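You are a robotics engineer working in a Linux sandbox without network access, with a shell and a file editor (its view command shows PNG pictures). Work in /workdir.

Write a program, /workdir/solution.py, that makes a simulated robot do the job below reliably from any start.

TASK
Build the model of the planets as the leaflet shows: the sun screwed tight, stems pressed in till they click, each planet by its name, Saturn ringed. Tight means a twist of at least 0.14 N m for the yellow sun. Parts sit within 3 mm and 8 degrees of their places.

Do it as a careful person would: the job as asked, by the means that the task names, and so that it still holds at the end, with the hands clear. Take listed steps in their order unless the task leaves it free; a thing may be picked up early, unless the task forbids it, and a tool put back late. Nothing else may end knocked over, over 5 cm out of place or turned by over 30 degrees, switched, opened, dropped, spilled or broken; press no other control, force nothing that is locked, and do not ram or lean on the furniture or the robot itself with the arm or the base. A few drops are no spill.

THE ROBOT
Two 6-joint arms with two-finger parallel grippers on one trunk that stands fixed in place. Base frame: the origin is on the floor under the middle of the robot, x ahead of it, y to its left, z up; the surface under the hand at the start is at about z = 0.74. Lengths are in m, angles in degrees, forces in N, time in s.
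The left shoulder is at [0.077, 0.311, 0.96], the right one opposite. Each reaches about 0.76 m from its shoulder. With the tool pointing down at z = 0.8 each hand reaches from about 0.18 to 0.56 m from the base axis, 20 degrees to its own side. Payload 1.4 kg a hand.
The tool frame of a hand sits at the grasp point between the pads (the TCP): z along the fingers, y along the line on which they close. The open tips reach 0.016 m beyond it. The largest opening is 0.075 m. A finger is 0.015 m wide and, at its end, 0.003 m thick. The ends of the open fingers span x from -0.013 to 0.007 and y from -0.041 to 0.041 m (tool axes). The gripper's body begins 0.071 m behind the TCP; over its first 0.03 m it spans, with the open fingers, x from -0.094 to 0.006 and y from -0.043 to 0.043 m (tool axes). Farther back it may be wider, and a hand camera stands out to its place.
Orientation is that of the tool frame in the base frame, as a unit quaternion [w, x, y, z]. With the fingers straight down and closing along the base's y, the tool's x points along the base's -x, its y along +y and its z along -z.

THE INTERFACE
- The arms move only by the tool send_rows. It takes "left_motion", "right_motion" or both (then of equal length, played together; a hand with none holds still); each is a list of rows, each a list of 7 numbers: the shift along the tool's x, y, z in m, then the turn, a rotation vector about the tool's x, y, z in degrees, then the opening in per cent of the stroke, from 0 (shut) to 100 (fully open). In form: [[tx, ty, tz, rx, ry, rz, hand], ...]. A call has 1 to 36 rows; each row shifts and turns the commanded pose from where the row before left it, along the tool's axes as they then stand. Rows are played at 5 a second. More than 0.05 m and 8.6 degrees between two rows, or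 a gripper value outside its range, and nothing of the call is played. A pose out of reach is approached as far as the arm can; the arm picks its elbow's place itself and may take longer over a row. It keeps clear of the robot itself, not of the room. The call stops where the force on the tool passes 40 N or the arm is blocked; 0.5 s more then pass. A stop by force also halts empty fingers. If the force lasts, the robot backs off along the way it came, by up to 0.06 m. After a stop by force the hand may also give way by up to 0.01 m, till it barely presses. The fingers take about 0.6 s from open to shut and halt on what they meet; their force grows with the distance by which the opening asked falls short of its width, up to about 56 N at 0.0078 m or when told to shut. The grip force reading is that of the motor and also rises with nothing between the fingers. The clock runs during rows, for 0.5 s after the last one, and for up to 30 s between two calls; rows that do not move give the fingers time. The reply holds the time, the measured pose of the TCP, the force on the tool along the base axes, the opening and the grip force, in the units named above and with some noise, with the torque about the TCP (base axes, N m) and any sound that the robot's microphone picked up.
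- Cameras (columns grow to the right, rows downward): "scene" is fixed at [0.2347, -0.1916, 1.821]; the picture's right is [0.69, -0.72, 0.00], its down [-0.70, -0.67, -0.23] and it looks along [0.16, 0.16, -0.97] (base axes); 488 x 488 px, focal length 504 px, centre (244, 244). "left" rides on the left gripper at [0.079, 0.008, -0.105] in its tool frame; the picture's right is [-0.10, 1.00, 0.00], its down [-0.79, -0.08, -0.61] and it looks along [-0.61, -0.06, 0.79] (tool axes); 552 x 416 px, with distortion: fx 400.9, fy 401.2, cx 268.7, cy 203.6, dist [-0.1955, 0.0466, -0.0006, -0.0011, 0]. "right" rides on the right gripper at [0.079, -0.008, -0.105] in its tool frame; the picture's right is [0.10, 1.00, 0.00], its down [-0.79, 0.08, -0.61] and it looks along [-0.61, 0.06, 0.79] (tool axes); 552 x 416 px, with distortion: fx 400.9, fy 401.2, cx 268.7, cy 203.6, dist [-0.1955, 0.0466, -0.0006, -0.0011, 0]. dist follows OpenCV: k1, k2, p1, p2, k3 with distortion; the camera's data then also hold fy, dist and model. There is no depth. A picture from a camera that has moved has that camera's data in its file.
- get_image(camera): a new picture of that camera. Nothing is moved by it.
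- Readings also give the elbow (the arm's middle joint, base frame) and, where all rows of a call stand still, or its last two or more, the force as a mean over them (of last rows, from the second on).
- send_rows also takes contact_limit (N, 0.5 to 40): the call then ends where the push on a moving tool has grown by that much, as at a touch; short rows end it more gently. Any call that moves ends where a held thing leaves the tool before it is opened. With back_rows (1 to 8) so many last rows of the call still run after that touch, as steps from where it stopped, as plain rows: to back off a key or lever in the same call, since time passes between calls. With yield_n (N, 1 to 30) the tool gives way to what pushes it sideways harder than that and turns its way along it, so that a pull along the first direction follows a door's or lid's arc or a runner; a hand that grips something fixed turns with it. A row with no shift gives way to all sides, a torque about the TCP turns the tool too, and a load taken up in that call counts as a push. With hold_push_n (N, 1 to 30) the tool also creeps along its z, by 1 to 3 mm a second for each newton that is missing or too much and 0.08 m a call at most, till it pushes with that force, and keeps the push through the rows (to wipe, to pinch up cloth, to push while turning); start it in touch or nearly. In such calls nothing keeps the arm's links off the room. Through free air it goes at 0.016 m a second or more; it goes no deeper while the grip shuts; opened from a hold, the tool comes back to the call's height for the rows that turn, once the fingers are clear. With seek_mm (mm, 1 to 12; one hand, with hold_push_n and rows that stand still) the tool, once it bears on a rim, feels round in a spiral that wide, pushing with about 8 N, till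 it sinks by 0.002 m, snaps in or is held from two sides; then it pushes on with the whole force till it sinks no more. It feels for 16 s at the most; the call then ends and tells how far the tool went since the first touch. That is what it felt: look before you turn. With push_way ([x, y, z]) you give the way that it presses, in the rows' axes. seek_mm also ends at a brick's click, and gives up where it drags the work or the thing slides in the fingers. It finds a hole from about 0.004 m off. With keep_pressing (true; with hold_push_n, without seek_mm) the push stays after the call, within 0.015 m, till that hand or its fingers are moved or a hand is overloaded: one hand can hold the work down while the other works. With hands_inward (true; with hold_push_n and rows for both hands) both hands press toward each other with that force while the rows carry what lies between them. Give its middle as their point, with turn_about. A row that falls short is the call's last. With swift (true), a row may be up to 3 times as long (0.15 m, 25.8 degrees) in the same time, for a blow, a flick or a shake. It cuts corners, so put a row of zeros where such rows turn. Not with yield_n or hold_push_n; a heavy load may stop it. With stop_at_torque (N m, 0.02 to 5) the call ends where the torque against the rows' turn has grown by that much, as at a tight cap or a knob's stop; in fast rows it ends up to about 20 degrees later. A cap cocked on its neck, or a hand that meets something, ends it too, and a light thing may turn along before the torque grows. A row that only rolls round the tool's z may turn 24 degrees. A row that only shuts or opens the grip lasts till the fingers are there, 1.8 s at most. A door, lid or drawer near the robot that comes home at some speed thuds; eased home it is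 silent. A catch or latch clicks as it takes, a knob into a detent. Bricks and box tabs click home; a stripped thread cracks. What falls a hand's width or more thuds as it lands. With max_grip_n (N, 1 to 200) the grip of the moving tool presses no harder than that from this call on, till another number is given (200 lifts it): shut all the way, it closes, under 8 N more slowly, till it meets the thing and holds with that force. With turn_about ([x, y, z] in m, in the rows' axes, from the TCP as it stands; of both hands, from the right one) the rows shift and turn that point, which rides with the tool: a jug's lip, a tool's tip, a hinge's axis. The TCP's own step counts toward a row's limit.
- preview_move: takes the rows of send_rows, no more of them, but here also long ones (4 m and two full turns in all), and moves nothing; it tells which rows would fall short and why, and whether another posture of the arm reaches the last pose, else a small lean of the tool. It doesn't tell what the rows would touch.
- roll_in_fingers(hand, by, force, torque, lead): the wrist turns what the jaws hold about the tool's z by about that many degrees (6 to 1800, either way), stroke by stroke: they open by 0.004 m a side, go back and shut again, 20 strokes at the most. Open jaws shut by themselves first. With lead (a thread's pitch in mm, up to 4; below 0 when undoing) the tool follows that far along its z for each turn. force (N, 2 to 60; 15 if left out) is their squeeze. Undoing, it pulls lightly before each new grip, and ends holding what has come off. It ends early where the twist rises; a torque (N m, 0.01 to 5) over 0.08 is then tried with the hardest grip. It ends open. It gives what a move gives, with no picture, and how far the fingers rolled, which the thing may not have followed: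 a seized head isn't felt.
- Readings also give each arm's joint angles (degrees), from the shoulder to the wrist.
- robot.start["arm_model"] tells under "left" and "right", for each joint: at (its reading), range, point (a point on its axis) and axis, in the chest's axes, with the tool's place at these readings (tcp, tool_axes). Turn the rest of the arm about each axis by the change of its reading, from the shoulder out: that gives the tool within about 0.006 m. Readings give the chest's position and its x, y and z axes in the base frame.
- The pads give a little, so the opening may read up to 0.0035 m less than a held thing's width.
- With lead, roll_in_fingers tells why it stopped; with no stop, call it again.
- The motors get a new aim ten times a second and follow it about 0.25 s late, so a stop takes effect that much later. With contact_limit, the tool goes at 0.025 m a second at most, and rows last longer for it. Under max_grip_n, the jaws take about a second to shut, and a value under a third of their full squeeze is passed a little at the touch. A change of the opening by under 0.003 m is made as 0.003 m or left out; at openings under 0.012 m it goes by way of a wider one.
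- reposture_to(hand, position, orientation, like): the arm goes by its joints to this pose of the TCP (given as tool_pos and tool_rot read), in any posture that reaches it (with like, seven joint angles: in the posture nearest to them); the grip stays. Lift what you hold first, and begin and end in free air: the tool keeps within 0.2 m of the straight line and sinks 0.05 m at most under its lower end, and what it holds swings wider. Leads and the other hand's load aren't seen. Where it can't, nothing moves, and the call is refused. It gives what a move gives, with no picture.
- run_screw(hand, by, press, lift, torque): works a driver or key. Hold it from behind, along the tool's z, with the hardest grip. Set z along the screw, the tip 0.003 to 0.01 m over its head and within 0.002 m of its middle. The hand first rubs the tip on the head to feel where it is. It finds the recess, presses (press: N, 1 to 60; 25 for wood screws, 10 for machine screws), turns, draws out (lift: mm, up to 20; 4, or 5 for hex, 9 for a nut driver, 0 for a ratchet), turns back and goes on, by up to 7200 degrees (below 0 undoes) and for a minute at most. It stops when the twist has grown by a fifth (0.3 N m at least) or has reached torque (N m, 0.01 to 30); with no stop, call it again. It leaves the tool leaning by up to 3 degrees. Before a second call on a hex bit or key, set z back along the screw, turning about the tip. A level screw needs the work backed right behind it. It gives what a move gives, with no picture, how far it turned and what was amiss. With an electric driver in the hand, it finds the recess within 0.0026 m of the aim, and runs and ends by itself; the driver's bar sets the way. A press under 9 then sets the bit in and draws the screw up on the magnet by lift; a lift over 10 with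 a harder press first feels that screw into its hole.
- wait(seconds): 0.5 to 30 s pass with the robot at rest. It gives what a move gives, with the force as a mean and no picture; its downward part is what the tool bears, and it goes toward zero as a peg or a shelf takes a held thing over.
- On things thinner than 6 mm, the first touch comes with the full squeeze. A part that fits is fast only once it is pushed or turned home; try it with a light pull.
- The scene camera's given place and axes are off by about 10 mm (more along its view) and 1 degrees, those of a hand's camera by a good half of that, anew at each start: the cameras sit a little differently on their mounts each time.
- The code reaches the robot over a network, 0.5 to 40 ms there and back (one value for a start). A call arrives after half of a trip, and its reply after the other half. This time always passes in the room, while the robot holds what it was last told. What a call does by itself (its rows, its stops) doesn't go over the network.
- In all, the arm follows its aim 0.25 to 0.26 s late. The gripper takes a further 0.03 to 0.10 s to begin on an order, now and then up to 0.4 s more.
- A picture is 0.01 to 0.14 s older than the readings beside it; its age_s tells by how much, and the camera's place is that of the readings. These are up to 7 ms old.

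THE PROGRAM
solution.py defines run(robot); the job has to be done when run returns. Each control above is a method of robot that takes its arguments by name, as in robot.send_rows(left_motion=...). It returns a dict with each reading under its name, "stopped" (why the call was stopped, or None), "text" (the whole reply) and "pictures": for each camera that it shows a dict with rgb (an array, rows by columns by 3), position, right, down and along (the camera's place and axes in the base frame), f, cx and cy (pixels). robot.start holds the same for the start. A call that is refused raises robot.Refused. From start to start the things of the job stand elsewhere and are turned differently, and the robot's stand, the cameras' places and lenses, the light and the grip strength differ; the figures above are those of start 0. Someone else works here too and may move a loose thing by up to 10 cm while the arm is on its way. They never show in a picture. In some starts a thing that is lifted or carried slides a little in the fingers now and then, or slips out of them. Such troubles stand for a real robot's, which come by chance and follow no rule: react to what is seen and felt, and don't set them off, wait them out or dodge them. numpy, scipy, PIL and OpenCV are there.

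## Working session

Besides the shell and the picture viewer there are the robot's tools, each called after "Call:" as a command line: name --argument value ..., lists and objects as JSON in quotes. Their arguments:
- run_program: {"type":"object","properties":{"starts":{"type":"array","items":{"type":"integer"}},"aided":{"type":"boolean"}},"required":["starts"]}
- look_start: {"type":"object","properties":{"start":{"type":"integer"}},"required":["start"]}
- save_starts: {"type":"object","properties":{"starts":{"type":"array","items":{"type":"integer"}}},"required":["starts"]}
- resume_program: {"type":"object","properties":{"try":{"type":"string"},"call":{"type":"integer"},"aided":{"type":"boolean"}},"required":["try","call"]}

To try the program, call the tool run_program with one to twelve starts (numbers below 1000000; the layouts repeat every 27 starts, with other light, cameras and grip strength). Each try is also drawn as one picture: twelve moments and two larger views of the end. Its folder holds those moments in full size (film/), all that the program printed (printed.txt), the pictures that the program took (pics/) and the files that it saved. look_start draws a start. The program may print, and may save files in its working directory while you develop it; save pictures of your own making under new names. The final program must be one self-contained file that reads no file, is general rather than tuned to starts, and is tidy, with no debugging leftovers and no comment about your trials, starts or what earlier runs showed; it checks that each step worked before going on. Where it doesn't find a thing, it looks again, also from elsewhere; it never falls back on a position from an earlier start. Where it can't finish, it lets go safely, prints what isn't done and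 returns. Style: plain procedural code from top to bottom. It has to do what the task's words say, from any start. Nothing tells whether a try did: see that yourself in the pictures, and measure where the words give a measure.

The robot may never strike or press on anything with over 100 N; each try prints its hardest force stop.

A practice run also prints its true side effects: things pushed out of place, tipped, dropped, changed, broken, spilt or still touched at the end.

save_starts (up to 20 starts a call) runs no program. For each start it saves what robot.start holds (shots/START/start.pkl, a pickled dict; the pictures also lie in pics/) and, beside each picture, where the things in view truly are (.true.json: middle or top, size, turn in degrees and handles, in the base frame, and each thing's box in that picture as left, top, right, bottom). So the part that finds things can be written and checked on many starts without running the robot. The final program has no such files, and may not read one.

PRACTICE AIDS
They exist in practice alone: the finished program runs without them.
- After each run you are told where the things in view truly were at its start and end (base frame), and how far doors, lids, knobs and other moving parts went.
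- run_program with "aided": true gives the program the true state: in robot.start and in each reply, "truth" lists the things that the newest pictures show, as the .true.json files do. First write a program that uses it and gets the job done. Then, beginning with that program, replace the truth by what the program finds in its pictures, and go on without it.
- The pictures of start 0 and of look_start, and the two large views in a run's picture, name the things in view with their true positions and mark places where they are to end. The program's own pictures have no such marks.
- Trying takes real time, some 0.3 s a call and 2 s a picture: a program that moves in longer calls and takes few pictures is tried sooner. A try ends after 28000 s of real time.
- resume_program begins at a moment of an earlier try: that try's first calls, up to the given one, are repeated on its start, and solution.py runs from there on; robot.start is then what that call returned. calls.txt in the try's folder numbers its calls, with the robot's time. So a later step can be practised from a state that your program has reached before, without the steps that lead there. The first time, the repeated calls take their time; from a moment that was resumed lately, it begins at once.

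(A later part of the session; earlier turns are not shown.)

```bash
cd /workdir; cut -c1-175 runs/023_start3/printed.txt | grep -v nudge | grep -v 'hole/placed' | sed -n 1,150p
```

```text
[943 c778] board [398.9 32.4 762.5] -48.5 parts sun[311 131 818] ring[645 399 756] short[399 312 749] Mercury[ 507 -288  753] Venus[ 440 -206  756] Earth[ 578 -287  756] Mars[
[948 c780] travel l [531.9 389. 861.4] head11 tilt10 room21
[948 c781] v170 long/racked ok q0.85 s1.00 at[538.7 391.4 757.6] d[-2.9 1.1 -0.1] lean1.0 intool[ 12.2  3.3 106.1]
[950 c783] v171 long/racked ok q0.84 s1.00 at[537.2 392.7 757.9] d[ 1.2 1.5 -0.5] lean0.8 intool[10.2 2.1 73. ]
[956 c790] l {'max_grip_n': 200} stop: None F [3.0, 0.2, -0.2] gap 0.0106 tool [532.8 391.7 812. ] tilt9.9 cmd-read [0.6 0.1 8.6] []
[958 c793] v172 long/held ok q0.84 s0.50 at[538.6 391.8 798. ] d[-0.8 -0.8 -0.7] lean0.8 intool[ 4. -0.4 53.4]
[964 c794] travel l [474.2 13.3 861. ] head-35 tilt11 room13
[964 c795] v173 long/held ok q0.84 s0.48 at[477.7 12. 808.4] d[-0.3 0.1 0.1] lean0.5 intool[ 3.7 -0.3 53.5]
[965 c797] v174 long/held ok q0.82 s0.47 at[480.4  9.6 791.5] d[-0.1 -0.  0.1] lean0.3 intool[ 3.6 -0.3 53.6]
[966 c799] v175 long/held ok q0.83 s0.50 at[481.7  8.6 784.1] d[-0.1 0.  0.1] lean0.5 intool[ 3.5 -0.3 53.7]
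[969 c803] v176 long/held ok q0.81 s0.50 at[480.6  9. 778.8] d[-0.1 -0.  0.2] lean0.3 intool[ 3.4 -0.4 53.9]
[971 c807] v177 long/held ok q0.84 s0.50 at[478.3  9.8 770.8] d[-0. -0.1 0.1] lean0.2 intool[ 3.4 -0.5 54. ]
[973 c811] v178 long/held ok q0.81 s0.50 at[481.4  7.6 771.1] d[-0. -0.  0.1] lean0.4 intool[ 3.3 -0.5 54.1]
[974 c813] v179 long/held ok q0.81 s0.50 at[480.5  8.7 766.3] d[-0.1 0.1 0.1] lean0.3 intool[ 3.3 -0.4 54.2]
[974 c813] IN long 11
[976 c814] push3 off [ 1.  -0.5 -11.9] lean0.2 F [-2.2, 2.9, 1.1] T [-0.06, 0.02, 0.02] lead [-0.   1.  -0.1  0.5 -0.2  0.3]  []
[977 c815] push5 off [ 1.1 -0.2 -12.9] lean0.3 F [-3.2, 2.9, 4.3] T [-0.03, -0.01, 0.01] lead [ 0.1  1.8  1.1 -0.6 -0.   0.2]  []
[978 c816] push5 off [ 1.  -0.3 -12.8] lean0.3 F [-3.1, 2.0, 4.3] T [-0.03, -0.02, 0.0] lead [ 0.   2.5 -0.1  0.1 -0.1  0.2]  []
[979 c817] push8 off [ 1.1  0.5 -13.2] lean0.6 F [1.8, -0.9, 7.3] T [0.01, -0.02, -0.02] lead [ 0.1  3.1  1.1 -0.5 -0.1  0.1]  []
[980 c818] push11 off [ 1.  0.9 -13.5] lean0.7 F [2.3, -1.3, 10.9] T [-0.06, -0.04, 0.0] lead [ 0.1  4.2  1.5 -0.6 -0.1  0.2]  []
[981 c819] push14 off [ 1.2  1.1 -14.2] lean0.6 F [1.0, -1.1, 13.5] T [-0.08, -0.07, -0.01] lead [ 0.1  5.5  1.5 -0.2 -0.1  0.2]  []
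[982 c820] push17 off [ 0.6  1.4 -15.3] lean0.7 F [1.9, -2.3, 16.6] T [-0.06, 0.09, 0.03] lead [ 0.   6.7  1.4  0.1 -0.2  0.2]  ['heard: snap']
[986 c822] l {'max_grip_n': 200} stop: None F [2.9, -2.5, -0.4] gap 0.0258 tool [475.4 13.3 812.9] tilt10.6 cmd-read [ 0.7 -1.9 -1. ] []
[988 c824] v180 long/placed ok q0.78 s1.00 at[480.9  9.3 762.8] d[ 0.1 -0.1 0.2] lean0.4 intool[ 4.3 -0.4 82.3]
[988 c824] stands long True [ 0. -0.1 -0.2] 0.4279923424997129
checkpoint stemSaturn call 824 t 987.9
[994 c826] travel l [574.6 387. 859.4] head10 tilt30 room54
[994 c827] v181 long/racked ok q0.77 s0.90 at[583.6 389.5 758.7] d[-3.2 0.9 -0.2] lean0.8 intool[41.1 1.5 90.4]
[998 c833] v182 long/racked FAIL q0.12 s1.00 at[583.6 389.5 758.7] d[0. 0. 0.] lean0.8 intool[31.1 -0.9 66.4]
[1004 c840] l {'max_grip_n': 200} stop: None F [-0.5, -0.1, 1.0] gap 0.0108 tool [577. 387.8 810.8] tilt29.9 cmd-read [-1. -1.1 -6.5] []
[1007 c843] v183 long/held ok q0.80 s0.53 at[579.5 387.4 791.7] d[ 0.5 -0.2 -2.9] lean0.3 intool[20.5 0.1 45.5]
[1013 c845] travel l [525.3 -42.6 858.5] head-26 tilt29 room22
[1013 c846] v184 long/held ok q0.88 s0.53 at[528.5 -42.6 806.1] d[-0.  0.  0.1] lean0.5 intool[20.5 0.1 45.7]
[1016 c848] v185 long/held ok q0.83 s0.53 at[528.5 -43.8 795.4] d[-0. -0. -0.] lean0.3 intool[20.5 0.1 45.7]
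[1018 c850] v186 long/held ok q0.81 s0.53 at[529.2 -46.2 778.9] d[-0. 0. -0.] lean0.0 intool[20.5 0.1 45.7]
[1020 c854] v187 long/held ok q0.81 s0.53 at[529.6 -46.5 775. ] d[ 0. -0. -0.] lean0.1 intool[20.5 0.1 45.6]
[1022 c858] v188 long/held ok q0.84 s0.53 at[529.8 -46.8 773.3] d[ 0. -0. -0.] lean0.2 intool[20.5 0.1 45.6]
[1024 c862] v189 long/held ok q0.84 s0.53 at[529.6 -47. 773.7] d[ 0. -0. -0.] lean0.7 intool[20.5 0. 45.6]
[1026 c866] v190 long/held ok q0.83 s0.53 at[529.6 -46.8 773.3] d[ 0. 0. -0.] lean0.9 intool[20.5 0.1 45.6]
[1029 c870] v191 long/held ok q0.83 s0.53 at[529.7 -46.7 773.3] d[ 0. -0. -0.] lean1.2 intool[20.5 0. 45.6]
[1031 c874] v192 long/held ok q0.80 s0.53 at[529.2 -46.3 773.2] d[ 0. -0. -0.] lean1.7 intool[20.5 0. 45.6]
[1033 c878] v193 long/held ok q0.81 s0.53 at[529.4 -45.8 773.5] d[ 0. 0. -0.] lean1.8 intool[20.6 0. 45.5]
[1035 c882] v194 long/held ok q0.79 s0.52 at[527.2 -44.9 769.9] d[ 0. -0. -0.] lean1.3 intool[20.6 0. 45.5]
[1036 c884] v195 long/held ok q0.73 s0.52 at[527.6 -44. 768.7] d[ 0. 0. -0.] lean1.0 intool[20.6 0. 45.5]
[1036 c884] IN long 23
[1038 c885] push3 off [-1.3 0.7 -9. ] lean0.8 F [-0.1, -0.9, 2.2] T [-0.02, 0.03, -0.03] lead [ 0.1  1.3  1.1  1.  -0.5  0.2]  []
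[1039 c886] push5 off [-1.7 0.3 -9.5] lean0.8 F [-0.8, 0.9, 5.6] T [0.0, 0.03, -0.01] lead [ 0.1  2.6  1.4  1.6 -0.5  0.4]  []
[1040 c887] push5 off [-1.8 0.2 -9.6] lean0.8 F [1.7, -0.7, 5.4] T [-0.02, 0.04, -0.05] lead [ 0.2  2.7  1.4  1.6 -0.5  0.4]  []
[1041 c888] push8 off [-1.5 0.7 -9.9] lean0.7 F [4.0, -2.8, 8.5] T [0.01, 0.04, 0.03] lead [ 0.2  3.8  2.2  2.7 -0.7  0.2]  []
[1043 c889] push11 off [ -2.1  0.8 -11.1] lean0.6 F [-2.2, 1.6, 10.2] T [-0.06, -0.14, 0.0] lead [ 0.2  4.9  2.7  4.  -0.7  0.2]  []
[1044 c890] push14 off [ -2.  3. -12.] lean0.4 F [-8.2, 4.8, 13.4] T [-0.11, -0.16, -0.01] lead [ 0.3  6.2  3.   5.3 -0.7  0.3]  []
[1046 c891] push17 off [ -4.3  2.9 -13.4] lean0.0 F [-1.8, 1.1, 16.9] T [-0.14, -0.26, 0.01] lead [ 0.2  7.2  3.8  6.1 -0.9  0.2]  ['heard: snap']
[1052 c893] l {'max_grip_n': 200} stop: None F [-3.1, 3.9, -0.5] gap 0.0258 tool [523.7 -43. 813.6] tilt29.6 cmd-read [-3.8 -1.1 -8. ] []
[1053 c895] v196 long/placed ok q0.87 s1.00 at[529.1 -46. 762.5] d[ 0.4 -0.1 -0.8] lean0.3 intool[30.2 -0.7 73.2]
[1053 c895] stands long True [-0.6 -0.3 0.6] 0.31652300931963234
checkpoint stemNeptune call 895 t 1053.1
[1059 c897] travel l [484.8 321.4 831.7] head3 tilt5 room30
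[1059 c898] v197 short/racked ok q0.75 s1.00 at[488.9 323.5 757.3] d[-0.5 1.9 -0.3] lean0.8 intool[ 1.8 2.7 73.6]
[1060 c900] v198 short/racked ok q0.72 s1.00 at[488.8 323.3 759. ] d[-0. -0.2 -1.7] lean0.7 intool[ 0.7 -0.7 44.3]
[1066 c907] l {'max_grip_n': 200} stop: None F [-2.9, 0.5, 0.5] gap 0.0108 tool [484.2 322.3 783.5] tilt4.6 cmd-read [ 1.2 -2.5 2.5] []
[1068 c910] v199 short/held ok q0.50 s0.31 at[485.9 322.5 791.3] d[-0.1 -0.6 -0.4] lean1.2 intool[-2.7 -0.4 24.4]
[1074 c912] travel l [317.1 65.2 831.5] head-43 tilt5 room41
[1074 c913] v200 short/held ok q0.50 s0.27 at[318.9 63.5 805.5] d[-0.2 -0.  0.1] lean0.6 intool[-2.9 -0.4 24.5]
[1076 c915] v201 short/held FAIL q0.46 s0.27 at[320.7 61.5 792.1] d[0. 0. 0.] lean0.5 intool[-2.9 -0.4 24.5]
[1076 c915] v201 short/held ok q0.50 s0.27 at[320.4 61.6 792.5] d[ 0.2 -0.1 -0.4] lean0.7 intool[-2.6 -0.5 24.1]
[1077 c917] v202 short/held ok q0.58 s0.27 at[316.9 63.4 781. ] d[ 0.  0.1 -0.1] lean0.4 intool[-2.6 -0.4 24. ]
[1080 c921] v203 short/held ok q0.58 s0.27 at[317.7 64.6 775.4] d[ 0.  0.1 -0. ] lean0.4 intool[-2.6 -0.3 23.9]
[1082 c925] v204 short/held ok q0.67 s0.27 at[318.1 65.9 771.2] d[-0.1 0.  0.1] lean0.5 intool[-2.6 -0.3 24. ]
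[1083 c928] v205 short/held ok q0.54 s0.27 at[318.  65.7 766.9] d[ 0.  0. -0.1] lean0.4 intool[-2.6 -0.2 23.9]
[1083 c928] IN short 9
[1084 c929] push3 off [-0.5 1.1 -8.1] lean0.3 F [-2.1, 0.4, 1.7] T [0.02, -0.08, 0.03] lead [ 0.3  1.1  0.4 -0.5 -0.2  0.3]  []
[1086 c930] push5 off [-0.5 1.1 -8.5] lean0.3 F [1.0, -1.0, 7.2] T [0.0, -0.11, -0.01] lead [ 0.1  1.9  1.  -1.6 -0.5 -0. ]  []
[1086 c931] push5 off [-0.5 1.1 -8.5] lean0.3 F [1.3, -1.2, 6.6] T [0.0, -0.1, -0.01] lead [ 0.1  2.   1.  -1.6 -0.5 -0. ]  []
[1087 c932] push8 off [-0.3 1.1 -8.7] lean0.5 F [0.4, -0.9, 9.3] T [-0.03, -0.1, 0.01] lead [ 0.2  2.7  1.3 -2.1 -0.1  0.3]  []
[1088 c933] push11 off [-0.3 1.2 -8.8] lean0.5 F [0.2, -0.5, 11.0] T [-0.06, -0.1, -0.01] lead [ 0.2  3.3  1.6 -2.7  0.1  0.3]  []
[1089 c934] push14 off [-0.4 1. -9.8] lean0.5 F [-0.3, 0.2, 14.5] T [-0.01, -0.27, 0.01] lead [ 0.   4.   1.7 -2.9 -0.   0. ]  ['heard: snap']
[1092 c936] l {'max_grip_n': 200} stop: None F [-0.8, -0.2, 0.5] gap 0.0258 tool [314.9 71.3 784.3] tilt4.6 cmd-read [-3.5 -2. -3.9] []
[1094 c938] v206 short/placed ok q0.66 s1.00 at[317.4 65.3 761.7] d[ 0.4 0.1 -0.3] lean0.3 intool[-4.3 0.3 54.2]
[1094 c938] stands short True [-0.4 0.  0.2] 0.3034659265009173
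checkpoint stemMercury call 938 t 1093.6
[1099 c939] travel l [529.1 319.7 831.4] head2 tilt10 room30
[1099 c940] v207 short/racked ok q0.69 s1.00 at[535.3 319.5 757.5] d[-1.9 -0.4 -0.2] lean0.6 intool[ 9.1 -0.1 78.3]
[1104 c946] v208 short/racked ok q0.70 s1.00 at[535.2 320. 760. ] d[-0.4 0.4 -2.4] lean0.9 intool[ 2.  1.5 40.7]
[1110 c953] l {'max_grip_n': 200} stop: None F [1.7, 0.5, -0.5] gap 0.0106 tool [531.1 319.7 784.7] tilt10.1 cmd-read [2.1 1.7 0.8] []
[1112 c956] v209 short/held ok q0.62 s0.41 at[532.9 318.9 796.4] d[ 0.1 -0.2 1.4] lean0.7 intool[ 0.4 -0. 26.5]
[1117 c957] travel l [349.2 29. 832.8] head-43 tilt10 room43
[1117 c958] v210 short/held ok q0.68 s0.41 at[354.5 25.6 808.7] d[-0.1 -0.  0.2] lean0.6 intool[ 0.2 -0.1 26.8]
[1119 c960] v211 short/held ok q0.57 s0.41 at[351.4 25.5 792. ] d[-0.1 -0.  0.1] lean0.1 intool[ 0.2 -0.1 26.8]
[1120 c962] v212 short/held ok q0.68 s0.41 at[351.8 24.5 779.5] d[ 0. -0.1 0.1] lean0.3 intool[ 0.2 -0.2 26.9]
[1122 c966] v213 short/held ok q0.62 s0.41 at[352.1 25.9 773.8] d[-0.1 -0.  0.1] lean0.5 intool[ 0.1 -0.2 27.1]
[1125 c970] v214 short/held ok q0.60 s0.38 at[353.  25.3 768.3] d[-0.1 0.1 0.1] lean0.4 intool[ 0. -0.2 27.1]
[1125 c970] IN short 8
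[1126 c971] push3 off [-0.4 -0.5 -8.3] lean0.3 F [-0.1, 0.4, 0.3] T [-0.03, 0.01, 0.03] lead [-0.2  0.8 -0.4  1.3 -0.5 -0.2]  []
[1127 c972] push5 off [ -0.6 -0.6 -10. ] lean0.4 F [0.8, -2.0, 5.3] T [-0.01, 0.01, 0.0] lead [-0.2  1.4  0.7  0.1 -0.4 -0.3]  []
[1128 c973] push5 off [ -0.6 -0.7 -10. ] lean0.4 F [-1.4, 1.8, 5.8] T [0.02, -0.04, 0.0] lead [-0.2  1.7  0.6 -0.1 -0.4 -0.3]  []
[1129 c974] push8 off [ -0.9 -1.1 -10.2] lean0.3 F [-0.9, 1.4, 8.1] T [-0.06, 0.01, 0.01] lead [-0.3  2.5  1.  -0.1 -0.5 -0.3]  []
[1130 c975] push11 off [ -0.6 -0.7 -10.6] lean0.4 F [1.5, -1.2, 12.2] T [0.0, -0.07, -0.03] lead [-0.2  3.2  1.5 -0.4 -0.4 -0.4]  []
[1131 c976] push14 off [ -0.6 -0.7 -10.7] lean0.6 F [0.5, -0.7, 13.8] T [-0.07, -0.06, -0.01] lead [-0.2  3.8  2.2 -0.8 -0.4 -0.4]  []
[1132 c977] push17 off [ -0.8 -0.2 -11.9] lean0.5 F [1.1, -0.9, 17.1] T [-0.04, 0.1, -0.03] lead [-0.3  4.8  2.1 -0.4 -0.5 -0.5]  ['heard: snap']
[1136 c979] l {'max_grip_n': 200} stop: None F [0.6, -0.8, 0.0] gap 0.0256 tool [349.6 28.1 787. ] tilt10.2 cmd-read [-2.  1.3 -0.6] []
[1137 c981] v215 short/placed ok q0.74 s1.00 at[351.  25.1 763. ] d[ 0.3 -0.3 -0.1] lean0.6 intool[ 6.8 -0.5 55.3]
[1137 c981] stands short True [-0.3 -0.4 0. ] 0.6283901761789672
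checkpoint stemEarth call 981 t 1137.2
[1143 c983] travel l [574.1 318. 831.4] head2 tilt10 room6
[1143 c984] v216 short/racked ok q0.71 s1.00 at[577.8 320.2 759.4] d[ 0.1 2.1 -2.5] lean1.6 intool[ 9.8 1.5 71.5]
[1146 c988] v217 short/racked FAIL q0.24 s1.00 at[577.8 320.2 759.4] d[0. 0. 0.] lean1.6 intool[ 3.  0.1 44.6]
[1152 c995] l {'max_grip_n': 200} stop: None F [-2.0, -0.3, 0.3] gap 0.0105 tool [576.6 321.1 788.2] tilt10.7 cmd-read [-4.2 0.2 -3.3] []
[1155 c998] v218 short/held ok q0.74 s0.46 at[577.8 322.7 804. ] d[-0.4 -0.3 -2.8] lean0.5 intool[ 3.8 0.1 25.7]
[1162 c1001] travel l [394.4 -23.8 834.2] head-44 tilt10 room31
[1162 c1002] v219 short/held ok q0.57 s0.46 at[397.6 -26.2 807.9] d[-0.3 -0.1 0.4] lean0.1 intool[ 3.5 -0. 26.1]
[1163 c1004] v220 short/held ok q0.67 s0.46 at[395.9 -28. 794.7] d[-0.2 -0.  0.1] lean0.6 intool[ 3.2 -0. 26.3]
[1165 c1006] v221 short/held ok q0.54 s0.45 at[394.8 -25.3 778.6] d[-0.1 -0.1 0.1] lean0.2 intool[ 3.1 -0.1 26.4]
[1167 c1010] v222 short/held ok q0.59 s0.45 at[396.2 -25.2 773.3] d[-0. -0. 0.] lean0.1 intool[ 3.1 -0.1 26.4]
[1169 c1014] v223 short/held ok q0.59 s0.45 at[396.7 -24.3 771.2] d[-0.1 -0.  0.1] lean0.1 intool[ 3. -0.1 26.5]
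[1172 c1018] v224 short/held ok q0.59 s0.45 at[397.1 -23.4 771. ] d[-0. -0. 0.] lean0.1 intool[ 3. -0.1 26.6]
[1174 c1022] v225 short/held ok q0.61 s0.45 at[397.2 -23.4 770.7] d[-0. -0.  0.1] lean0.1 intool[ 2.9 -0.1 26.7]
[1176 c1025] v226 short/held ok q0.59 s0.45 at[395.9 -23.4 774.1] d[-0.1 -0.  0.1] lean0.7 intool[ 2.9 -0.2 26.8]
[1178 c1029] v227 short/held FAIL q0.46 s0.45 at[396. -25.4 775.3] d[0. 0. 0.] lean0.5 intool[ 2.9 -0.2 26.8]
[1178 c1029] v227 short/held ok q0.56 s0.45 at[395.8 -24.9 776.2] d[ 0.3 0.2 -1. ] lean0.2 intool[ 3.2 0.1 25.8]
[1180 c1033] v228 short/held ok q0.56 s0.45 at[396.6 -26. 774.9] d[ 0.2 -0.1 -0.3] lean0.5 intool[ 3.4 -0.1 25.5]
[1183 c1037] v229 short/held ok q0.56 s0.45 at[396.4 -25.9 773. ] d[-0.2 -0.  0.5] lean0.4 intool[ 3.2 -0.1 26. ]
[1185 c1041] v230 short/held ok q0.66 s0.45 at[396.5 -26. 772.3] d[-0.2 -0.1 0.5] lean0.4 intool[ 3. -0.2 26.5]
[1187 c1045] v231 short/held ok q0.63 s0.45 at[396.8 -25.6 772.1] d[-0.1 -0.  0.2] lean0.9 intool[ 2.9 -0.2 26.7]
[1190 c1049] v232 short/held ok q0.63 s0.45 at[397.3 -25. 772.3] d[-0.1 -0.  0.1] lean1.6 intool[ 2.8 -0.2 26.8]
[1191 c1051] v233 short/held ok q0.66 s0.45 at[396.6 -25.3 777.4] d[-0.  0. -0.2] lean1.2 intool[ 2.8 -0.2 26.6]
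[1193 c1055] v234 short/held ok q0.68 s0.45 at[397. -24.8 775.3] d[ 0.2 0. -0.4] lean1.6 intool[ 3. -0.1 26.2]
[1196 c1059] v235 short/held ok q0.63 s0.45 at[397.2 -23.4 772.7] d[ 0.  0.1 -0.1] lean1.6 intool[ 3. -0.1 26.1]
[1198 c1063] v236 short/held ok q0.59 s0.45 at[398.2 -22.9 772. ] d[ 0.  0.1 -0. ] lean1.8 intool[ 3.1 -0. 26.1]
[1200 c1067] v237 short/held ok q0.61 s0.45 at[398. -23. 771.8] d[ 0. 0. -0.] lean1.5 intool[ 3.1 -0. 26.1]
[1202 c1071] v238 short/held ok q0.59 s0.45 at[398. -23.2 771.5] d[ 0. -0. -0.] lean1.4 intool[ 3.1 -0. 26. ]
[1204 c1073] v239 short/held ok q0.63 s0.45 at[396. -21.8 773.6] d[ 0. -0. 0.] lean1.0 intool[ 3.1 -0. 26.1]
[1206 c1077] v240 short/held ok q0.68 s0.45 at[397.6 -24.4 776.9] d[ 0. -0. -0.] lean1.4 intool[ 3.1 -0.1 26. ]
[1208 c1081] v241 short/held ok q0.61 s0.45 at[396.4 -23.3 773. ] d[-0. 0. 0.] lean1.4 intool[ 3.1 -0. 26.1]
[1211 c1085] v242 short/held ok q0.56 s0.45 at[395.7 -23.4 770.2] d[ 0. 0. -0.] lean1.5 intool[ 3.2 -0. 26. ]
[1211 c1087] v243 short/held ok q0.56 s0.45 at[395.7 -23.2 767.6] d[-0. -0. 0.] lean1.5 intool[ 3.1 -0. 26.1]
[1211 c1087] IN short 50
[1213 c1088] push3 off [-0.6 0.6 -8.4] lean1.3 F [-1.6, 2.1, 1.9] T [-0.03, -0.03, -0.03] lead [ 0.1  1.2 -0.3  0.4  0.4  0.1]  []
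[1214 c1089] push5 off [-1.3 0.1 -8.9] lean1.3 F [-1.1, 2.2, 5.8] T [-0.03, 0.02, -0.01] lead [-0.   2.4 -0.  -0.   0.4  0.2]  []
[1215 c1090] push5 off [-1.2 0.2 -8.9] lean1.3 F [0.1, 0.4, 5.8] T [0.03, 0.05, -0.02] lead [ 0.1  2.4 -0.  -0.   0.5  0.3]  []
[1216 c1091] push8 off [-1.5 0. -9.3] lean1.1 F [-2.4, 2.1, 7.8] T [-0.03, -0.01, 0.01] lead [ 0.   3.2  0.8 -0.4  0.4  0.1]  []
[1217 c1092] push11 off [-1.8 -0.1 -9.6] lean1.2 F [1.4, -1.7, 13.2] T [-0.1, -0.1, -0.03] lead [-0.   4.2  1.  -0.2  0.3  0. ]  []
[1218 c1093] push14 off [ -1.8  0.5 -10.9] lean1.1 F [0.2, 2.0, 11.4] T [-0.02, 0.08, -0.02] lead [ 0.1  5.   1.4 -0.2  0.4 -0. ]  ['heard: snap']
[1222 c1095] l {'max_grip_n': 200} stop: None F [1.7, -0.9, 0.5] gap 0.0265 tool [393.4 -23.3 788.5] tilt11.3 cmd-read [ 1.7 -0.6 -2.2] []
[1223 c1097] v244 short/placed ok q0.72 s1.00 at[395.1 -24.3 763.2] d[ 0.6 -0.1 -0.9] lean0.7 intool[ 3.8 0.9 55.1]
[1223 c1097] stands short True [-0.7 -0.2 0.8] 0.657685329545728
checkpoint stemJupiter call 1097 t 1223.1
[1236 c1100] travel r [ 435.1 -208.1 814.8] head24 tilt15 room60
[1236 c1101] v245 Venus/loose ok q1.00 s1.00 at[ 440.3 -205.7 757. ] d[-0.5 0. -1.4] lean0.0 intool[ 9.9 0.1 57.3]
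[1237 c1103] v246 Venus/loose ok q1.00 s1.00 at[ 441. -206.4 756.2] d[-0.2 -0.9 0.9] lean0.0 intool[ 0.8 -0.5 30.8]
[1243 c1110] r {'max_grip_n': 200} stop: None F [1.5, 1.0, -0.1] gap 0.0234 tool [ 436.9 -208.8 766.2] tilt15.1 cmd-read [0.9 0.5 4.8] []
```

```bash
cd /workdir; cut -c1-175 runs/023_start3/printed.txt > /tmp/p.txt; awk '/1013 c845/,/IN long 23/' /tmp/p.txt | grep -v held | cut -c1-120; echo; awk '/1162 c1001/,/IN short 50/' /tmp/p.txt | grep -v held | cut -c1-120 | head -70;  awk '/1243 c1110/,0' /tmp/p.txt | head -50 | cut -c1-140
```

```text
[1013 c845] travel l [525.3 -42.6 858.5] head-26 tilt29 room22
[1013 c846] v184 hole/placed ok q0.95 s0.88 at[528.5 -44.8 763.5] d[ 0.1 -0.4 0.1] lean0.0 intool[39.9 -1.8 83.6]
[1016 c848] v185 hole/placed ok q0.96 s1.00 at[529.3 -46.4 761.6] d[-0. -0.  0.1] lean0.0 intool[35.1 -1.8 76.2]
[1018 c850] v186 hole/placed ok q0.95 s0.81 at[529.3 -46.5 761.2] d[-0. -0.  0.2] lean0.0 intool[28.8 -0.1 61.3]
[1018 c851]   nudge [ 0.1 -0.2 -2. ] off [-0.8 -0.3 6.1] F [6.8, -4.9, 0.2]
[1019 c852]   nudge [ 0.5 0.2 -2. ] off [0.2 0.3 4.5] F [-6.8, 5.2, 0.5]
[1020 c853]   nudge [-0.1 -0.2 -2. ] off [ 0.4 -0.  3.7] F [-2.2, 2.6, 0.3]
[1020 c854] v187 hole/placed ok q0.94 s0.67 at[529.5 -46.5 762.1] d[-0. 0. 0.] lean0.0 intool[26.9 0.1 56.8]
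[1021 c855]   nudge [-0.1 0.1 -1. ] off [0.9 0.2 2.2] F [0.6, 0.0, 0.9]
[1021 c856]   nudge [-0.5 -0.1 -0.7] off [ 0.5 -0.3 1.5] F [3.5, -2.4, 1.6]
[1022 c857]   nudge [-0.3 0.2 -0.7] off [ 0.4 -0.3 1.2] F [3.6, -3.2, 2.5]
[1022 c858] v188 hole/placed ok q0.94 s0.75 at[529. -46.2 762. ] d[-0.1 0.1 0. ] lean0.0 intool[26.8 0.3 55.1]
[1023 c859]   nudge [-0.5 0.4 -0.3] off [ 0.6 -0.8 1.4] F [3.6, -2.0, 3.3]
[1024 c860]   nudge [-0.3 0.5 0. ] off [ 0.8 -0.6 1.5] F [3.8, -2.6, 1.4]
[1024 c861]   nudge [-0.5 0.3 0.1] off [ 0.7 -0.9 1.7] F [6.4, -4.8, 2.6]
[1024 c862] v189 hole/placed ok q0.94 s0.75 at[528.8 -46.4 762.4] d[-0.1 0.1 0. ] lean0.0 intool[26.9 0.3 54.9]
[1025 c863]   nudge [-0.5 0.4 0. ] off [ 1. -0.5 1.1] F [5.0, -3.0, 1.1]
[1026 c864]   nudge [-0.6 0.3 0. ] off [ 0.7 -0.8 0.8] F [-2.8, 1.7, 0.7]
[1026 c865]   nudge [-0.4 0.5 -0.4] off [ 0.9 -0.5 0.9] F [2.8, -2.4, 1.8]
[1026 c866] v190 hole/placed ok q0.94 s0.75 at[528.8 -46.3 762.1] d[-0.1 0.1 -0. ] lean0.0 intool[26.9 0.3 54.9]
[1027 c867]   nudge [-0.5 0.4 0. ] off [ 0.7 -0.8 1.2] F [0.1, -0.4, 0.9]
[1028 c868]   nudge [-0.4 0.5 0. ] off [ 1.1 -0.5 1.4] F [5.8, -3.7, 1.5]
[1029 c869]   nudge [-0.7 0.3 0. ] off [ 1. -0.5 1.2] F [4.0, -1.9, 1.3]
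[1029 c870] v191 hole/placed ok q0.94 s0.75 at[528.9 -46.1 762.2] d[-0.1 0.1 0. ] lean0.0 intool[26.9 0.3 54.8]
[1030 c871]   nudge [-0.5 0.4 0. ] off [ 0.7 -0.8 1.2] F [4.3, -2.6, 2.3]
[1030 c872]   nudge [-0.4 0.5 0. ] off [ 1. -0.4 1. ] F [3.6, -3.2, 1.1]
[1031 c873]   nudge [-0.6 0.2 0. ] off [ 0.5 -0.4 1. ] F [4.1, -1.3, 1.9]
[1031 c874] v192 hole/placed ok q0.94 s0.75 at[528.7 -45.9 762.1] d[-0.2 0.1 0. ] lean0.0 intool[26.7 0.3 54.9]
[1032 c875]   nudge [-0.4 0.3 -0.3] off [1.1 0.1 1. ] F [2.3, -2.1, 3.1]
[1032 c876]   nudge [-0.7 -0.1 -0.2] off [ 0.9 -0.2 1.4] F [4.2, -2.8, 1.3]
[1033 c877]   nudge [-0.5 0.1 0.4] off [ 1. -0.1 1.4] F [3.8, -2.7, 0.9]
[1033 c878] v193 hole/placed ok q0.94 s0.75 at[529.2 -45.6 762.3] d[-0.2 0.1 0. ] lean0.0 intool[26.5 0.2 55. ]
[1034 c879]   nudge [-0.3 0.3 -0. ] off [-1.6 1.3 -0.8] F [2.5, -2.3, 0.9]
[1035 c880]   nudge [ 1. -0.8 -1.9] off [-2.  0.5 -1.4] F [-5.0, 3.5, -1.1]
[1035 c881]   nudge [ 1.2 -0.3 -0.6] off [-1.7 0.5 -2.4] F [-6.0, 4.6, -0.7]
[1035 c882] v194 hole/placed ok q0.92 s0.27 at[528.5 -45.9 762.5] d[-0.2 0. -0.1] lean0.0 intool[22.9 -0.2 52.7]
[1036 c883]   nudge [ 0.6 -0.5 -0.9] off [-0.7 1.8 -3.8] F [0.6, -0.7, 0.5]
[1036 c884] v195 hole/placed ok q0.92 s0.25 at[528.6 -44.8 763.1] d[-0.2 0. -0.1] lean0.0 intool[22.3 -0.2 51. ]
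[1036 c884] IN long 23

[1162 c1001] travel l [394.4 -23.8 834.2] head-44 tilt10 room31
[1162 c1002] v219 hole/placed ok q0.96 s1.00 at[395.5 -25.3 762. ] d[ 0. -0.1 0.2] lean0.0 intool[13.9 -0.9 70.8]
[1163 c1004] v220 hole/placed ok q0.96 s1.00 at[395.3 -25.1 761.9] d[-0.1 -0.2 0.2] lean0.0 intool[11.9 1.6 58.1]
[1165 c1006] v221 hole/placed ok q0.94 s0.65 at[396.1 -24.6 761.9] d[-0.1 -0.2 0. ] lean0.0 intool[ 5.6 1.3 43. ]
[1166 c1007]   nudge [ 0.8 0.4 -2. ] off [ 0.1 -0.6 4.7] F [-4.8, 3.9, 0.5]
[1166 c1008]   nudge [-0.  0.3 -2. ] off [-0. -1.2 3.5] F [0.2, -0.1, 0.8]
[1167 c1009]   nudge [ 0.  0.7 -2. ] off [ 0.1 -0.6 1.5] F [5.0, -5.3, -0.2]
[1167 c1010] v222 hole/placed ok q0.94 s0.65 at[396.8 -23.7 762. ] d[-0. -0.1 0. ] lean0.0 intool[ 5.7 1.4 37.4]
[1168 c1011]   nudge [0.4 0.9 0. ] off [-1.2 -1.5 0.7] F [5.7, -4.4, -0.9]
[1169 c1012]   nudge [ 0.7 0.9 -2. ] off [-0.4 -0.7 -0.8] F [-0.7, 0.8, 1.0]
[1169 c1013]   nudge [ 0.3 0.4 -2. ] off [-0.2 -0.5 -0.8] F [-0.2, -0.2, 1.5]
[1169 c1014] v223 hole/placed ok q0.93 s0.56 at[397. -23.6 762. ] d[-0. -0.1 -0. ] lean0.0 intool[ 5.  0.6 35.5]
[1170 c1015]   nudge [ 0.2 0.4 -0.4] off [-0.3 -0.8 -0.8] F [-1.1, 0.4, 1.4]
[1171 c1016]   nudge [ 0.2 0.5 -0. ] off [ 0.1 -0.1 -0.7] F [2.6, -3.1, 1.8]
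[1172 c1017]   nudge [-0.1 0.  0.1] off [ 0.1 0.2 -0.9] F [1.1, -1.5, 1.0]
[1172 c1018] v224 hole/placed ok q0.92 s0.52 at[396.7 -23.7 762.4] d[ 0. -0.2 -0. ] lean0.0 intool[ 4.7 -0.6 35. ]
[1172 c1019]   nudge [-0.3 -0.2 -0.2] off [ 0. -0.1 -1.5] F [0.9, -0.4, 1.9]
[1173 c1020]   nudge [-0.  0.1 -0.1] off [ 0.6 0.5 -1.9] F [-2.2, 1.1, 3.2]
[1174 c1021]   nudge [-0.3 -0.3 -0.4] off [ 0.4 0.4 -1.6] F [-0.7, 0.4, 1.8]
[1174 c1022] v225 hole/placed ok q0.92 s0.50 at[396.7 -23.6 762.2] d[-0. -0.1 0. ] lean0.0 intool[ 4.6 -0.6 35. ]
[1175 c1023]   nudge [-0.2 -0.1 0.3] off [ 0.4 0.2 -1.5] F [-0.8, 0.3, 0.4]
[1176 c1025] v226 hole/placed ok q0.87 s0.31 at[396.4 -24.5 762.4] d[-0.1 -0.1 -0. ] lean0.0 intool[ 3.7 -0.6 38.5]
[1177 c1026]   nudge [ 0.4 -0.7 0. ] off [-0.6 1.2 1.6] F [-0.6, 0.2, -0.7]
[1178 c1027]   nudge [ 0.4 -0.7 0. ] off [-0.5 0.6 2.2] F [-1.4, 1.5, -1.2]
[1178 c1028]   nudge [ 0.3 -0.4 -2. ] off [-0.5 -0.9 2.9] F [1.8, -1.4, 0.9]
[1178 c1029] v227 hole/placed ok q0.93 s0.56 at[395.3 -25.3 762. ] d[-0.1 -0.1 -0. ] lean0.0 intool[ 5.7 -0.6 39.8]
[1179 c1030]   nudge [-0.3 -0.3 -2. ] off [2.1 1.7 3.8] F [-9.6, 7.7, 0.9]
[1180 c1031]   nudge [-1.3 -1.  0. ] off [0.6 0.1 3.8] F [3.7, -3.4, -1.2]
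[1180 c1032]   nudge [-0.4 -0.1 -2. ] off [ 1.5 -0.7 2.6] F [4.6, -3.8, 0.2]
[1180 c1033] v228 hole/placed ok q0.93 s0.62 at[395.8 -25.4 762.1] d[-0.1 -0.1 0. ] lean0.0 intool[ 6.6 -0.2 37.9]
[1181 c1034]   nudge [-0.5 0.4 -2. ] off [ 0.7 -1.3 1.9] F [7.3, -5.7, -0.3]
[1182 c1035]   nudge [-0.4 0.8 0. ] off [ 0.5 -1.  1.3] F [2.0, -2.0, -0.1]
[1183 c1036]   nudge [-0.3 0.6 0. ] off [ 0.5 -0.4 1.4] F [3.1, -2.3, 0.9]
[1183 c1037] v229 hole/placed ok q0.94 s0.65 at[395.8 -24.9 762.3] d[-0.1 -0.1 -0. ] lean0.0 intool[ 6.2 0.2 36.3]
[1184 c1038]   nudge [-0.4 0.6 -2. ] off [ 0.7 -0.8 0.5] F [3.0, -2.3, 2.7]
[1184 c1039]   nudge [-0.4 0.5 -0.5] off [ 0.5 -1.1 0.5] F [2.2, -2.0, 2.4]
[1185 c1040]   nudge [-0.3 0.6 -0. ] off [ 0.6 -0.9 0.4] F [3.5, -4.4, 3.7]
[1185 c1041] v230 hole/placed ok q0.94 s0.65 at[395.7 -24.8 762.2] d[-0.1 -0.1 0. ] lean0.0 intool[ 6.2 0.1 36.2]
[1186 c1042]   nudge [-0.5 0.8 -0.1] off [ 0.8 -1.3 0.4] F [2.4, -2.6, 1.1]
[1186 c1043]   nudge [-0.5 0.8 0.2] off [ 0.8 -1.3 0.3] F [2.5, -1.9, 2.0]
[1187 c1044]   nudge [-0.5 0.8 -0.2] off [ 1.1 -0.8 0.1] F [3.0, -3.0, 1.9]
[1187 c1045] v231 hole/placed ok q0.91 s0.71 at[396. -24.3 762.1] d[-0. -0.1 0. ] lean0.0 intool[ 6.2 0.1 36.2]
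[1188 c1046]   nudge [-0.5 0.8 -0.2] off [ 1.1 -1.2 -0.2] F [2.4, -1.9, 2.0]
[1189 c1047]   nudge [-0.7 0.7 -0.1] off [ 1.5 -0.7 -0.2] F [3.2, -3.3, 2.3]
[1190 c1048]   nudge [-0.9 0.4 -0.1] off [ 1.5 -0.8 0.2] F [9.2, -6.5, 0.2]
[1190 c1049] v232 hole/placed ok q0.91 s0.71 at[396.6 -23.8 762.5] d[-0. -0.1 -0. ] lean0.0 intool[ 6.2 0.2 36.1]
[1191 c1051] v233 hole/placed ok q0.94 s0.67 at[396.3 -24.6 762.2] d[-0.1 -0.2 0. ] lean0.0 intool[ 6.5 0.1 41.4]
[1192 c1052]   nudge [ 0.5 0.5 -2. ] off [ 0.7 -1.1 4.8] F [2.5, -2.2, -0.2]
[1193 c1053]   nudge [ 0.4 0.6 -2. ] off [ 0.5 -0.2 3.3] F [1.6, -0.7, 0.8]
[1193 c1054]   nudge [ 0.5 0.1 -2. ] off [ 1. -0.6 2.7] F [1.6, -2.1, 0.0]
[1193 c1055] v234 hole/placed ok q0.94 s0.69 at[396.6 -24. 762.1] d[-0.1 -0.1 0. ] lean0.0 intool[ 6.5 0.1 39. ]
[1194 c1056]   nudge [ 0.4 0.6 -2. ] off [ 1.9 -1.3 2.4] F [-3.7, 1.3, 0.4]
[1195 c1057]   nudge [-0.4 0.8 0. ] off [ 2. -1.5 2.7] F [0.3, -0.6, 0.4]
[1196 c1058]   nudge [-0.4 0.9 0. ] off [0.8 0.3 0.5] F [-1.7, -0.1, 0.4]
[1196 c1059] v235 hole/placed ok q0.93 s0.58 at[397.4 -23.3 762.3] d[-0.1 -0.1 -0. ] lean0.0 intool[ 5.1 0.1 36.3]
[1196 c1060]   nudge [ 0.8 0.2 -2. ] off [ 0.8 0.4 -0.2] F [-2.8, 1.1, 1.7]
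[1197 c1061]   nudge [ 0.3 -0.2 -2. ] off [ 1.  0.2 -0.4] F [-1.9, 0.4, 1.9]
[1198 c1062]   nudge [ 0.2 -0.1 -0.9] off [ 1.  0.1 -0.4] F [0.6, -1.1, 0.7]
[1198 c1063] v236 hole/placed ok q0.92 s0.54 at[397.3 -23.6 762.1] d[-0.1 -0. -0. ] lean0.0 intool[ 5.3 -1.1 35.7]
[1199 c1064]   nudge [ 0.2 -0.2 -0. ] off [ 0.9 0.3 -0.2] F [-2.3, 1.7, 0.2]
[1200 c1065]   nudge [ 0.3 -0.2 -0.1] off [ 0.8 0.3 -0.3] F [-3.3, 1.8, 1.2]
[1200 c1066]   nudge [ 0.3 -0.2 -0.1] off [ 0.8 0.3 -0.4] F [-3.4, 2.5, 1.1]
[1200 c1067] v237 hole/placed ok q0.92 s0.54 at[397.2 -23.6 762.1] d[-0.1 -0.1 -0. ] lean0.0 intool[ 5.2 -1. 35.5]
[1201 c1068]   nudge [ 0.2 -0.3 -0. ] off [ 0.7 0. -0.4] F [-3.2, 3.1, 2.3]
[1202 c1069]   nudge [ 0.4 -0. -0.1] off [ 1.  0.3 -0.3] F [-4.2, 2.7, 1.3]
[1202 c1070]   nudge [ 0.2 -0.2 0.1] off [ 1.  0.2 -0.6] F [-2.7, 1.4, 1.4]
[1202 c1071] v238 hole/placed ok q0.92 s0.52 at[397.4 -23.8 761.9] d[-0. -0.1 -0. ] lean0.0 intool[ 5.1 -0.9 35.5]
[1204 c1073] v239 hole/placed FAIL q0.00 s0.23 at[397.1 -24. 762.6] d[0. 0. 0.] lean0.0 intool[ 3. -0.8 37.4]
[1205 c1074]   nudge [ 0.6 -0.4 0. ] off [-1.3 2.2 1. ] F [-1.5, 1.2, -1.6]
[1205 c1075]   nudge [ 0.8 -0.6 0. ] off [0.6 0.3 4.6] F [-0.6, 0.4, -1.4]
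[1243 c1110] r {'max_grip_n': 200} stop: None F [1.5, 1.0, -0.1] gap 0.0234 tool [ 436.9 -208.8 766.2] tilt15.1 cmd-read [0.9 0.5 4.8] []
[1246 c1113] v247 Venus/held ok q0.94 s0.67 at[ 438.5 -207.1 793.6] d[-0.6 0.3 -0.6] lean0.0 intool[-2.6 0.3 10.3]
[1252 c1116] travel r [393.3 98.7 885.9] head50 tilt15 room14
[1252 c1117] v248 Venus/held ok q0.88 s0.67 at[396.4 102.3 876.7] d[-0.3 0.1 0.4] lean0.1 intool[-2.8 0.3 10.6]
[1252 c1117] v248 long/placed ok q0.83 s1.00 at[397.6 105.9 762.5] d[-0.1 0.  0.2] lean0.2 intool[ 23.3  1.8 121.9]
[1254 c1119] v249 Venus/held ok q0.94 s0.65 at[399.8 108. 867. ] d[-0.4 0.  0.4] lean0.5 intool[-3.2 0.4 11.1]
[1254 c1119] v249 long/placed ok q0.84 s1.00 at[396.7 106.3 762.1] d[-0.2 0.  0.3] lean0.3 intool[ 28.3  1.8 111.2]
[1255 c1121] v250 Venus/held ok q0.97 s0.65 at[395.9 104.4 843.1] d[0. 0. 0.1] lean0.5 intool[-3.2 0.4 11.2]
[1255 c1121] v250 long/placed ok q0.93 s0.78 at[396.5 106.5 762.1] d[-0.2 0.1 0.2] lean0.2 intool[15.3 1.3 90. ]
[1256 c1122]   nudge [0.4 1.3 0. ] off [-1. -1.9 2.6] F [5.9, 7.5, 1.0]
[1257 c1123]   nudge [0.6 1.1 0. ] off [1.5 1.5 8.8] F [-4.6, -7.0, -1.8]
[1258 c1124]   nudge [-0.9 -0.9 2. ] off [1.4 1.2 9. ] F [0.1, -0.6, 0.6]
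[1258 c1125] v251 Venus/held ok q0.74 s0.65 at[397.9 107.8 849.6] d[-0.1 0.  0.1] lean0.4 intool[-3.3 0.4 11.3]
[1258 c1125] v251 long/placed ok q0.84 s1.00 at[395.8 106.6 761.9] d[-0.2 0.1 0.2] lean0.2 intool[22.3 1.3 95.2]
[1258 c1126]   nudge [-1.3 -0.7 1.7] off [-0.2 -0.7 6.9] F [-0.5, -0.5, 1.4]
[1259 c1127]   nudge [ 0.1 0.4 -2. ] off [-1.2 -0.2 5.7] F [2.6, 2.6, 0.7]
[1260 c1128]   nudge [ 0.7 0.1 -1.6] off [0.1 0.3 6.7] F [-2.9, -3.2, -1.4]
[1260 c1129] v252 Venus/held ok q1.00 s0.65 at[396. 107. 846.9] d[-0.1 0.  0.2] lean0.1 intool[-3.5 0.4 11.5]
[1260 c1129] v252 long/placed ok q0.91 s0.90 at[396.6 106.3 761.9] d[-0.3 -0.  0.3] lean0.3 intool[18.8 -0.6 93.5]
[1261 c1130]   nudge [ 0.4 -0.5 1. ] off [-0.7 0.8 6.5] F [-1.8, -3.6, -0.4]
[1261 c1131]   nudge [ 0.4 -0.5 0.1] off [-0.5 1.  7.1] F [-1.7, -2.8, -0.8]
[1262 c1132]   nudge [ 0.3 -0.6 0.6] off [ 0.8 -0.1 7.2] F [9.1, 11.7, 1.8]
[1262 c1133] v253 Venus/held ok q0.94 s0.65 at[397.5 106.2 847.6] d[-0.1 0.  0.1] lean0.2 intool[-3.5 0.4 11.6]
[1262 c1133] v253 long/placed ok q0.91 s0.92 at[397.8 105.1 762. ] d[-0.1 -0.  0.2] lean0.2 intool[19.7 -0.6 94. ]
[1263 c1134]   nudge [ 0.2 -0.7 0.1] off [-1.7 0.4 5.5] F [-5.4, -6.6, -2.4]
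[1264 c1135]   nudge [ 1. -0.2 -1.6] off [-1.  0.8 5.9] F [3.7, 4.3, 1.7]
[1264 c1136]   nudge [ 0.6 -0.5 0.4] off [-0.7 0.2 5.3] F [2.7, 2.4, -0.2]
[1264 c1137] v254 Venus/held ok q0.94 s0.65 at[397.2 105.3 845.8] d[-0.1 -0.  0.1] lean0.1 intool[-3.6 0.4 11.7]
[1264 c1137] v254 long/placed ok q0.89 s0.87 at[398. 105. 762.] d[-0.1 0.  0.2] lean0.2 intool[17.9 -0.5 92.6]
[1265 c1138]   nudge [ 0.5 -0.2 -0.6] off [-0.6 -0.2 4.3] F [2.3, 4.9, -0.3]
[1266 c1139]   nudge [ 0.4 0.1 -1. ] off [-0.7 -0.3 3.9] F [-1.3, -0.4, -0.7]
[1267 c1140]   nudge [ 0.4 0.2 -0.4] off [-0.8 -0.2 4.1] F [-1.5, -1.7, -0.9]
[1267 c1141] v255 Venus/held ok q0.94 s0.65 at[397.3 104.8 844.6] d[-0. -0. 0.] lean0.2 intool[-3.6 0.4 11.7]
[1267 c1141] v255 long/placed ok q0.91 s0.85 at[397.7 104.9 761.9] d[-0.1 0.  0.2] lean0.2 intool[17.4 0. 91.6]
[1268 c1142]   nudge [0.3 0.1 0.2] off [1.5 1.9 7.5] F [-3.6, -4.0, -1.6]
[1268 c1143]   nudge [-0.9 -1.2 2. ] off [1.2 1.9 8. ] F [5.7, 7.7, 0.6]
[1269 c1144]   nudge [-0.7 -1.1 1.9] off [-0.9 -1.7 5.1] F [3.5, 6.7, -1.4]
[1269 c1145] v256 Venus/held ok q0.97 s0.65 at[396.8 103.3 845.4] d[ 0. -0. 0.] lean0.3 intool[-3.6 0.4 11.7]
[1269 c1145] v256 long/placed ok q0.91 s0.81 at[398.7 105.2 762.6] d[-0.3 0.  0.4] lean0.3 intool[15.  0.1 92.5]
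[1270 c1146]   nudge [1.2 1.2 0. ] off [ 0.7 0.9 11.1] F [-9.9, -11.9, -1.9]
[1270 c1147]   nudge [-0.4 -0.6 2. ] off [ 0.3 1.3 11.6] F [-1.1, -1.3, 0.0]
[1271 c1148]   nudge [-0.2 -0.8 2. ] off [ 0.1 0.6 10.8] F [1.2, 3.7, 0.5]
[1271 c1149] v257 Venus/held ok q0.77 s0.65 at[398.8 105.9 851.9] d[-0.1 0. -0. ] lean0.2 intool[-3.7 0.5 11.7]
[1271 c1149] v257 long/placed ok q0.82 s1.00 at[398.1 105.2 762.1] d[-0.1 0.1 0.2] lean0.2 intool[20.9 0.6 98.1]
[1272 c1150]   nudge [-0.4 -0.4 -0.5] off [-0.7 -1.5 9.7] F [3.0, 4.2, 0.7]
[1273 c1151]   nudge [ 0.4 0.9 -1.6] off [-0.7 -0.8 9.1] F [1.1, 2.3, 0.8]
[1273 c1152]   nudge [ 0.4 0.5 -0.6] off [-0.7 -0.8 9.1] F [0.2, 0.4, 0.1]
[1273 c1153] v258 Venus/held ok q0.94 s0.65 at[397.4 104.4 849.7] d[-0.  0.  0.1] lean0.1 intool[-3.7 0.5 11.8]
[1273 c1153] v258 long/placed ok q0.83 s0.95 at[397.9 105.1 761.6] d[-0.1 0.  0.2] lean0.2 intool[18.3 0.5 97.1]
[1274 c1154]   nudge [0.3 0.4 0. ] off [ 0.6 0.6 11.8] F [-3.6, -5.0, -1.0]
```

```bash
cd /workdir/dev; cat vm.py; python3 vm.py /workdir/tmp/a.png 3 1 023_start3 182 189 199 224 249 252; ls /workdir/tmp/a.png
```

```text
import sys,cv2,pickle,numpy as np
# usage: vm.py out cols scale run n1 n2 ...   (montage of pickled views, turned upright)
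out,cols,sc,run=sys.argv[1],int(sys.argv[2]),float(sys.argv[3]),sys.argv[4]
ims=[]
for n in sys.argv[5:]:
    if ':' in n: run,n=n.split(':')
    d=pickle.load(open(f'/workdir/runs/{run}/v{int(n):03d}.pkl','rb'))
    im=d['rgb8'][::-1,::-1,::-1].copy()
    im=cv2.resize(im,(int(552*sc),int(416*sc)),interpolation=cv2.INTER_CUBIC if sc>1 else cv2.INTER_AREA)
    cv2.putText(im,f"{n} {d['hand'][0]} {d['who'][:40]}",(3,14),0,0.45,(0,0,255),1)
    ims.append(im)
while len(ims)%cols: ims.append(np.zeros_like(ims[0]))
cv2.imwrite(out,np.vstack([np.hstack(ims[i:i+cols]) for i in range(0,len(ims),cols)]))
/workdir/tmp/a.png
```

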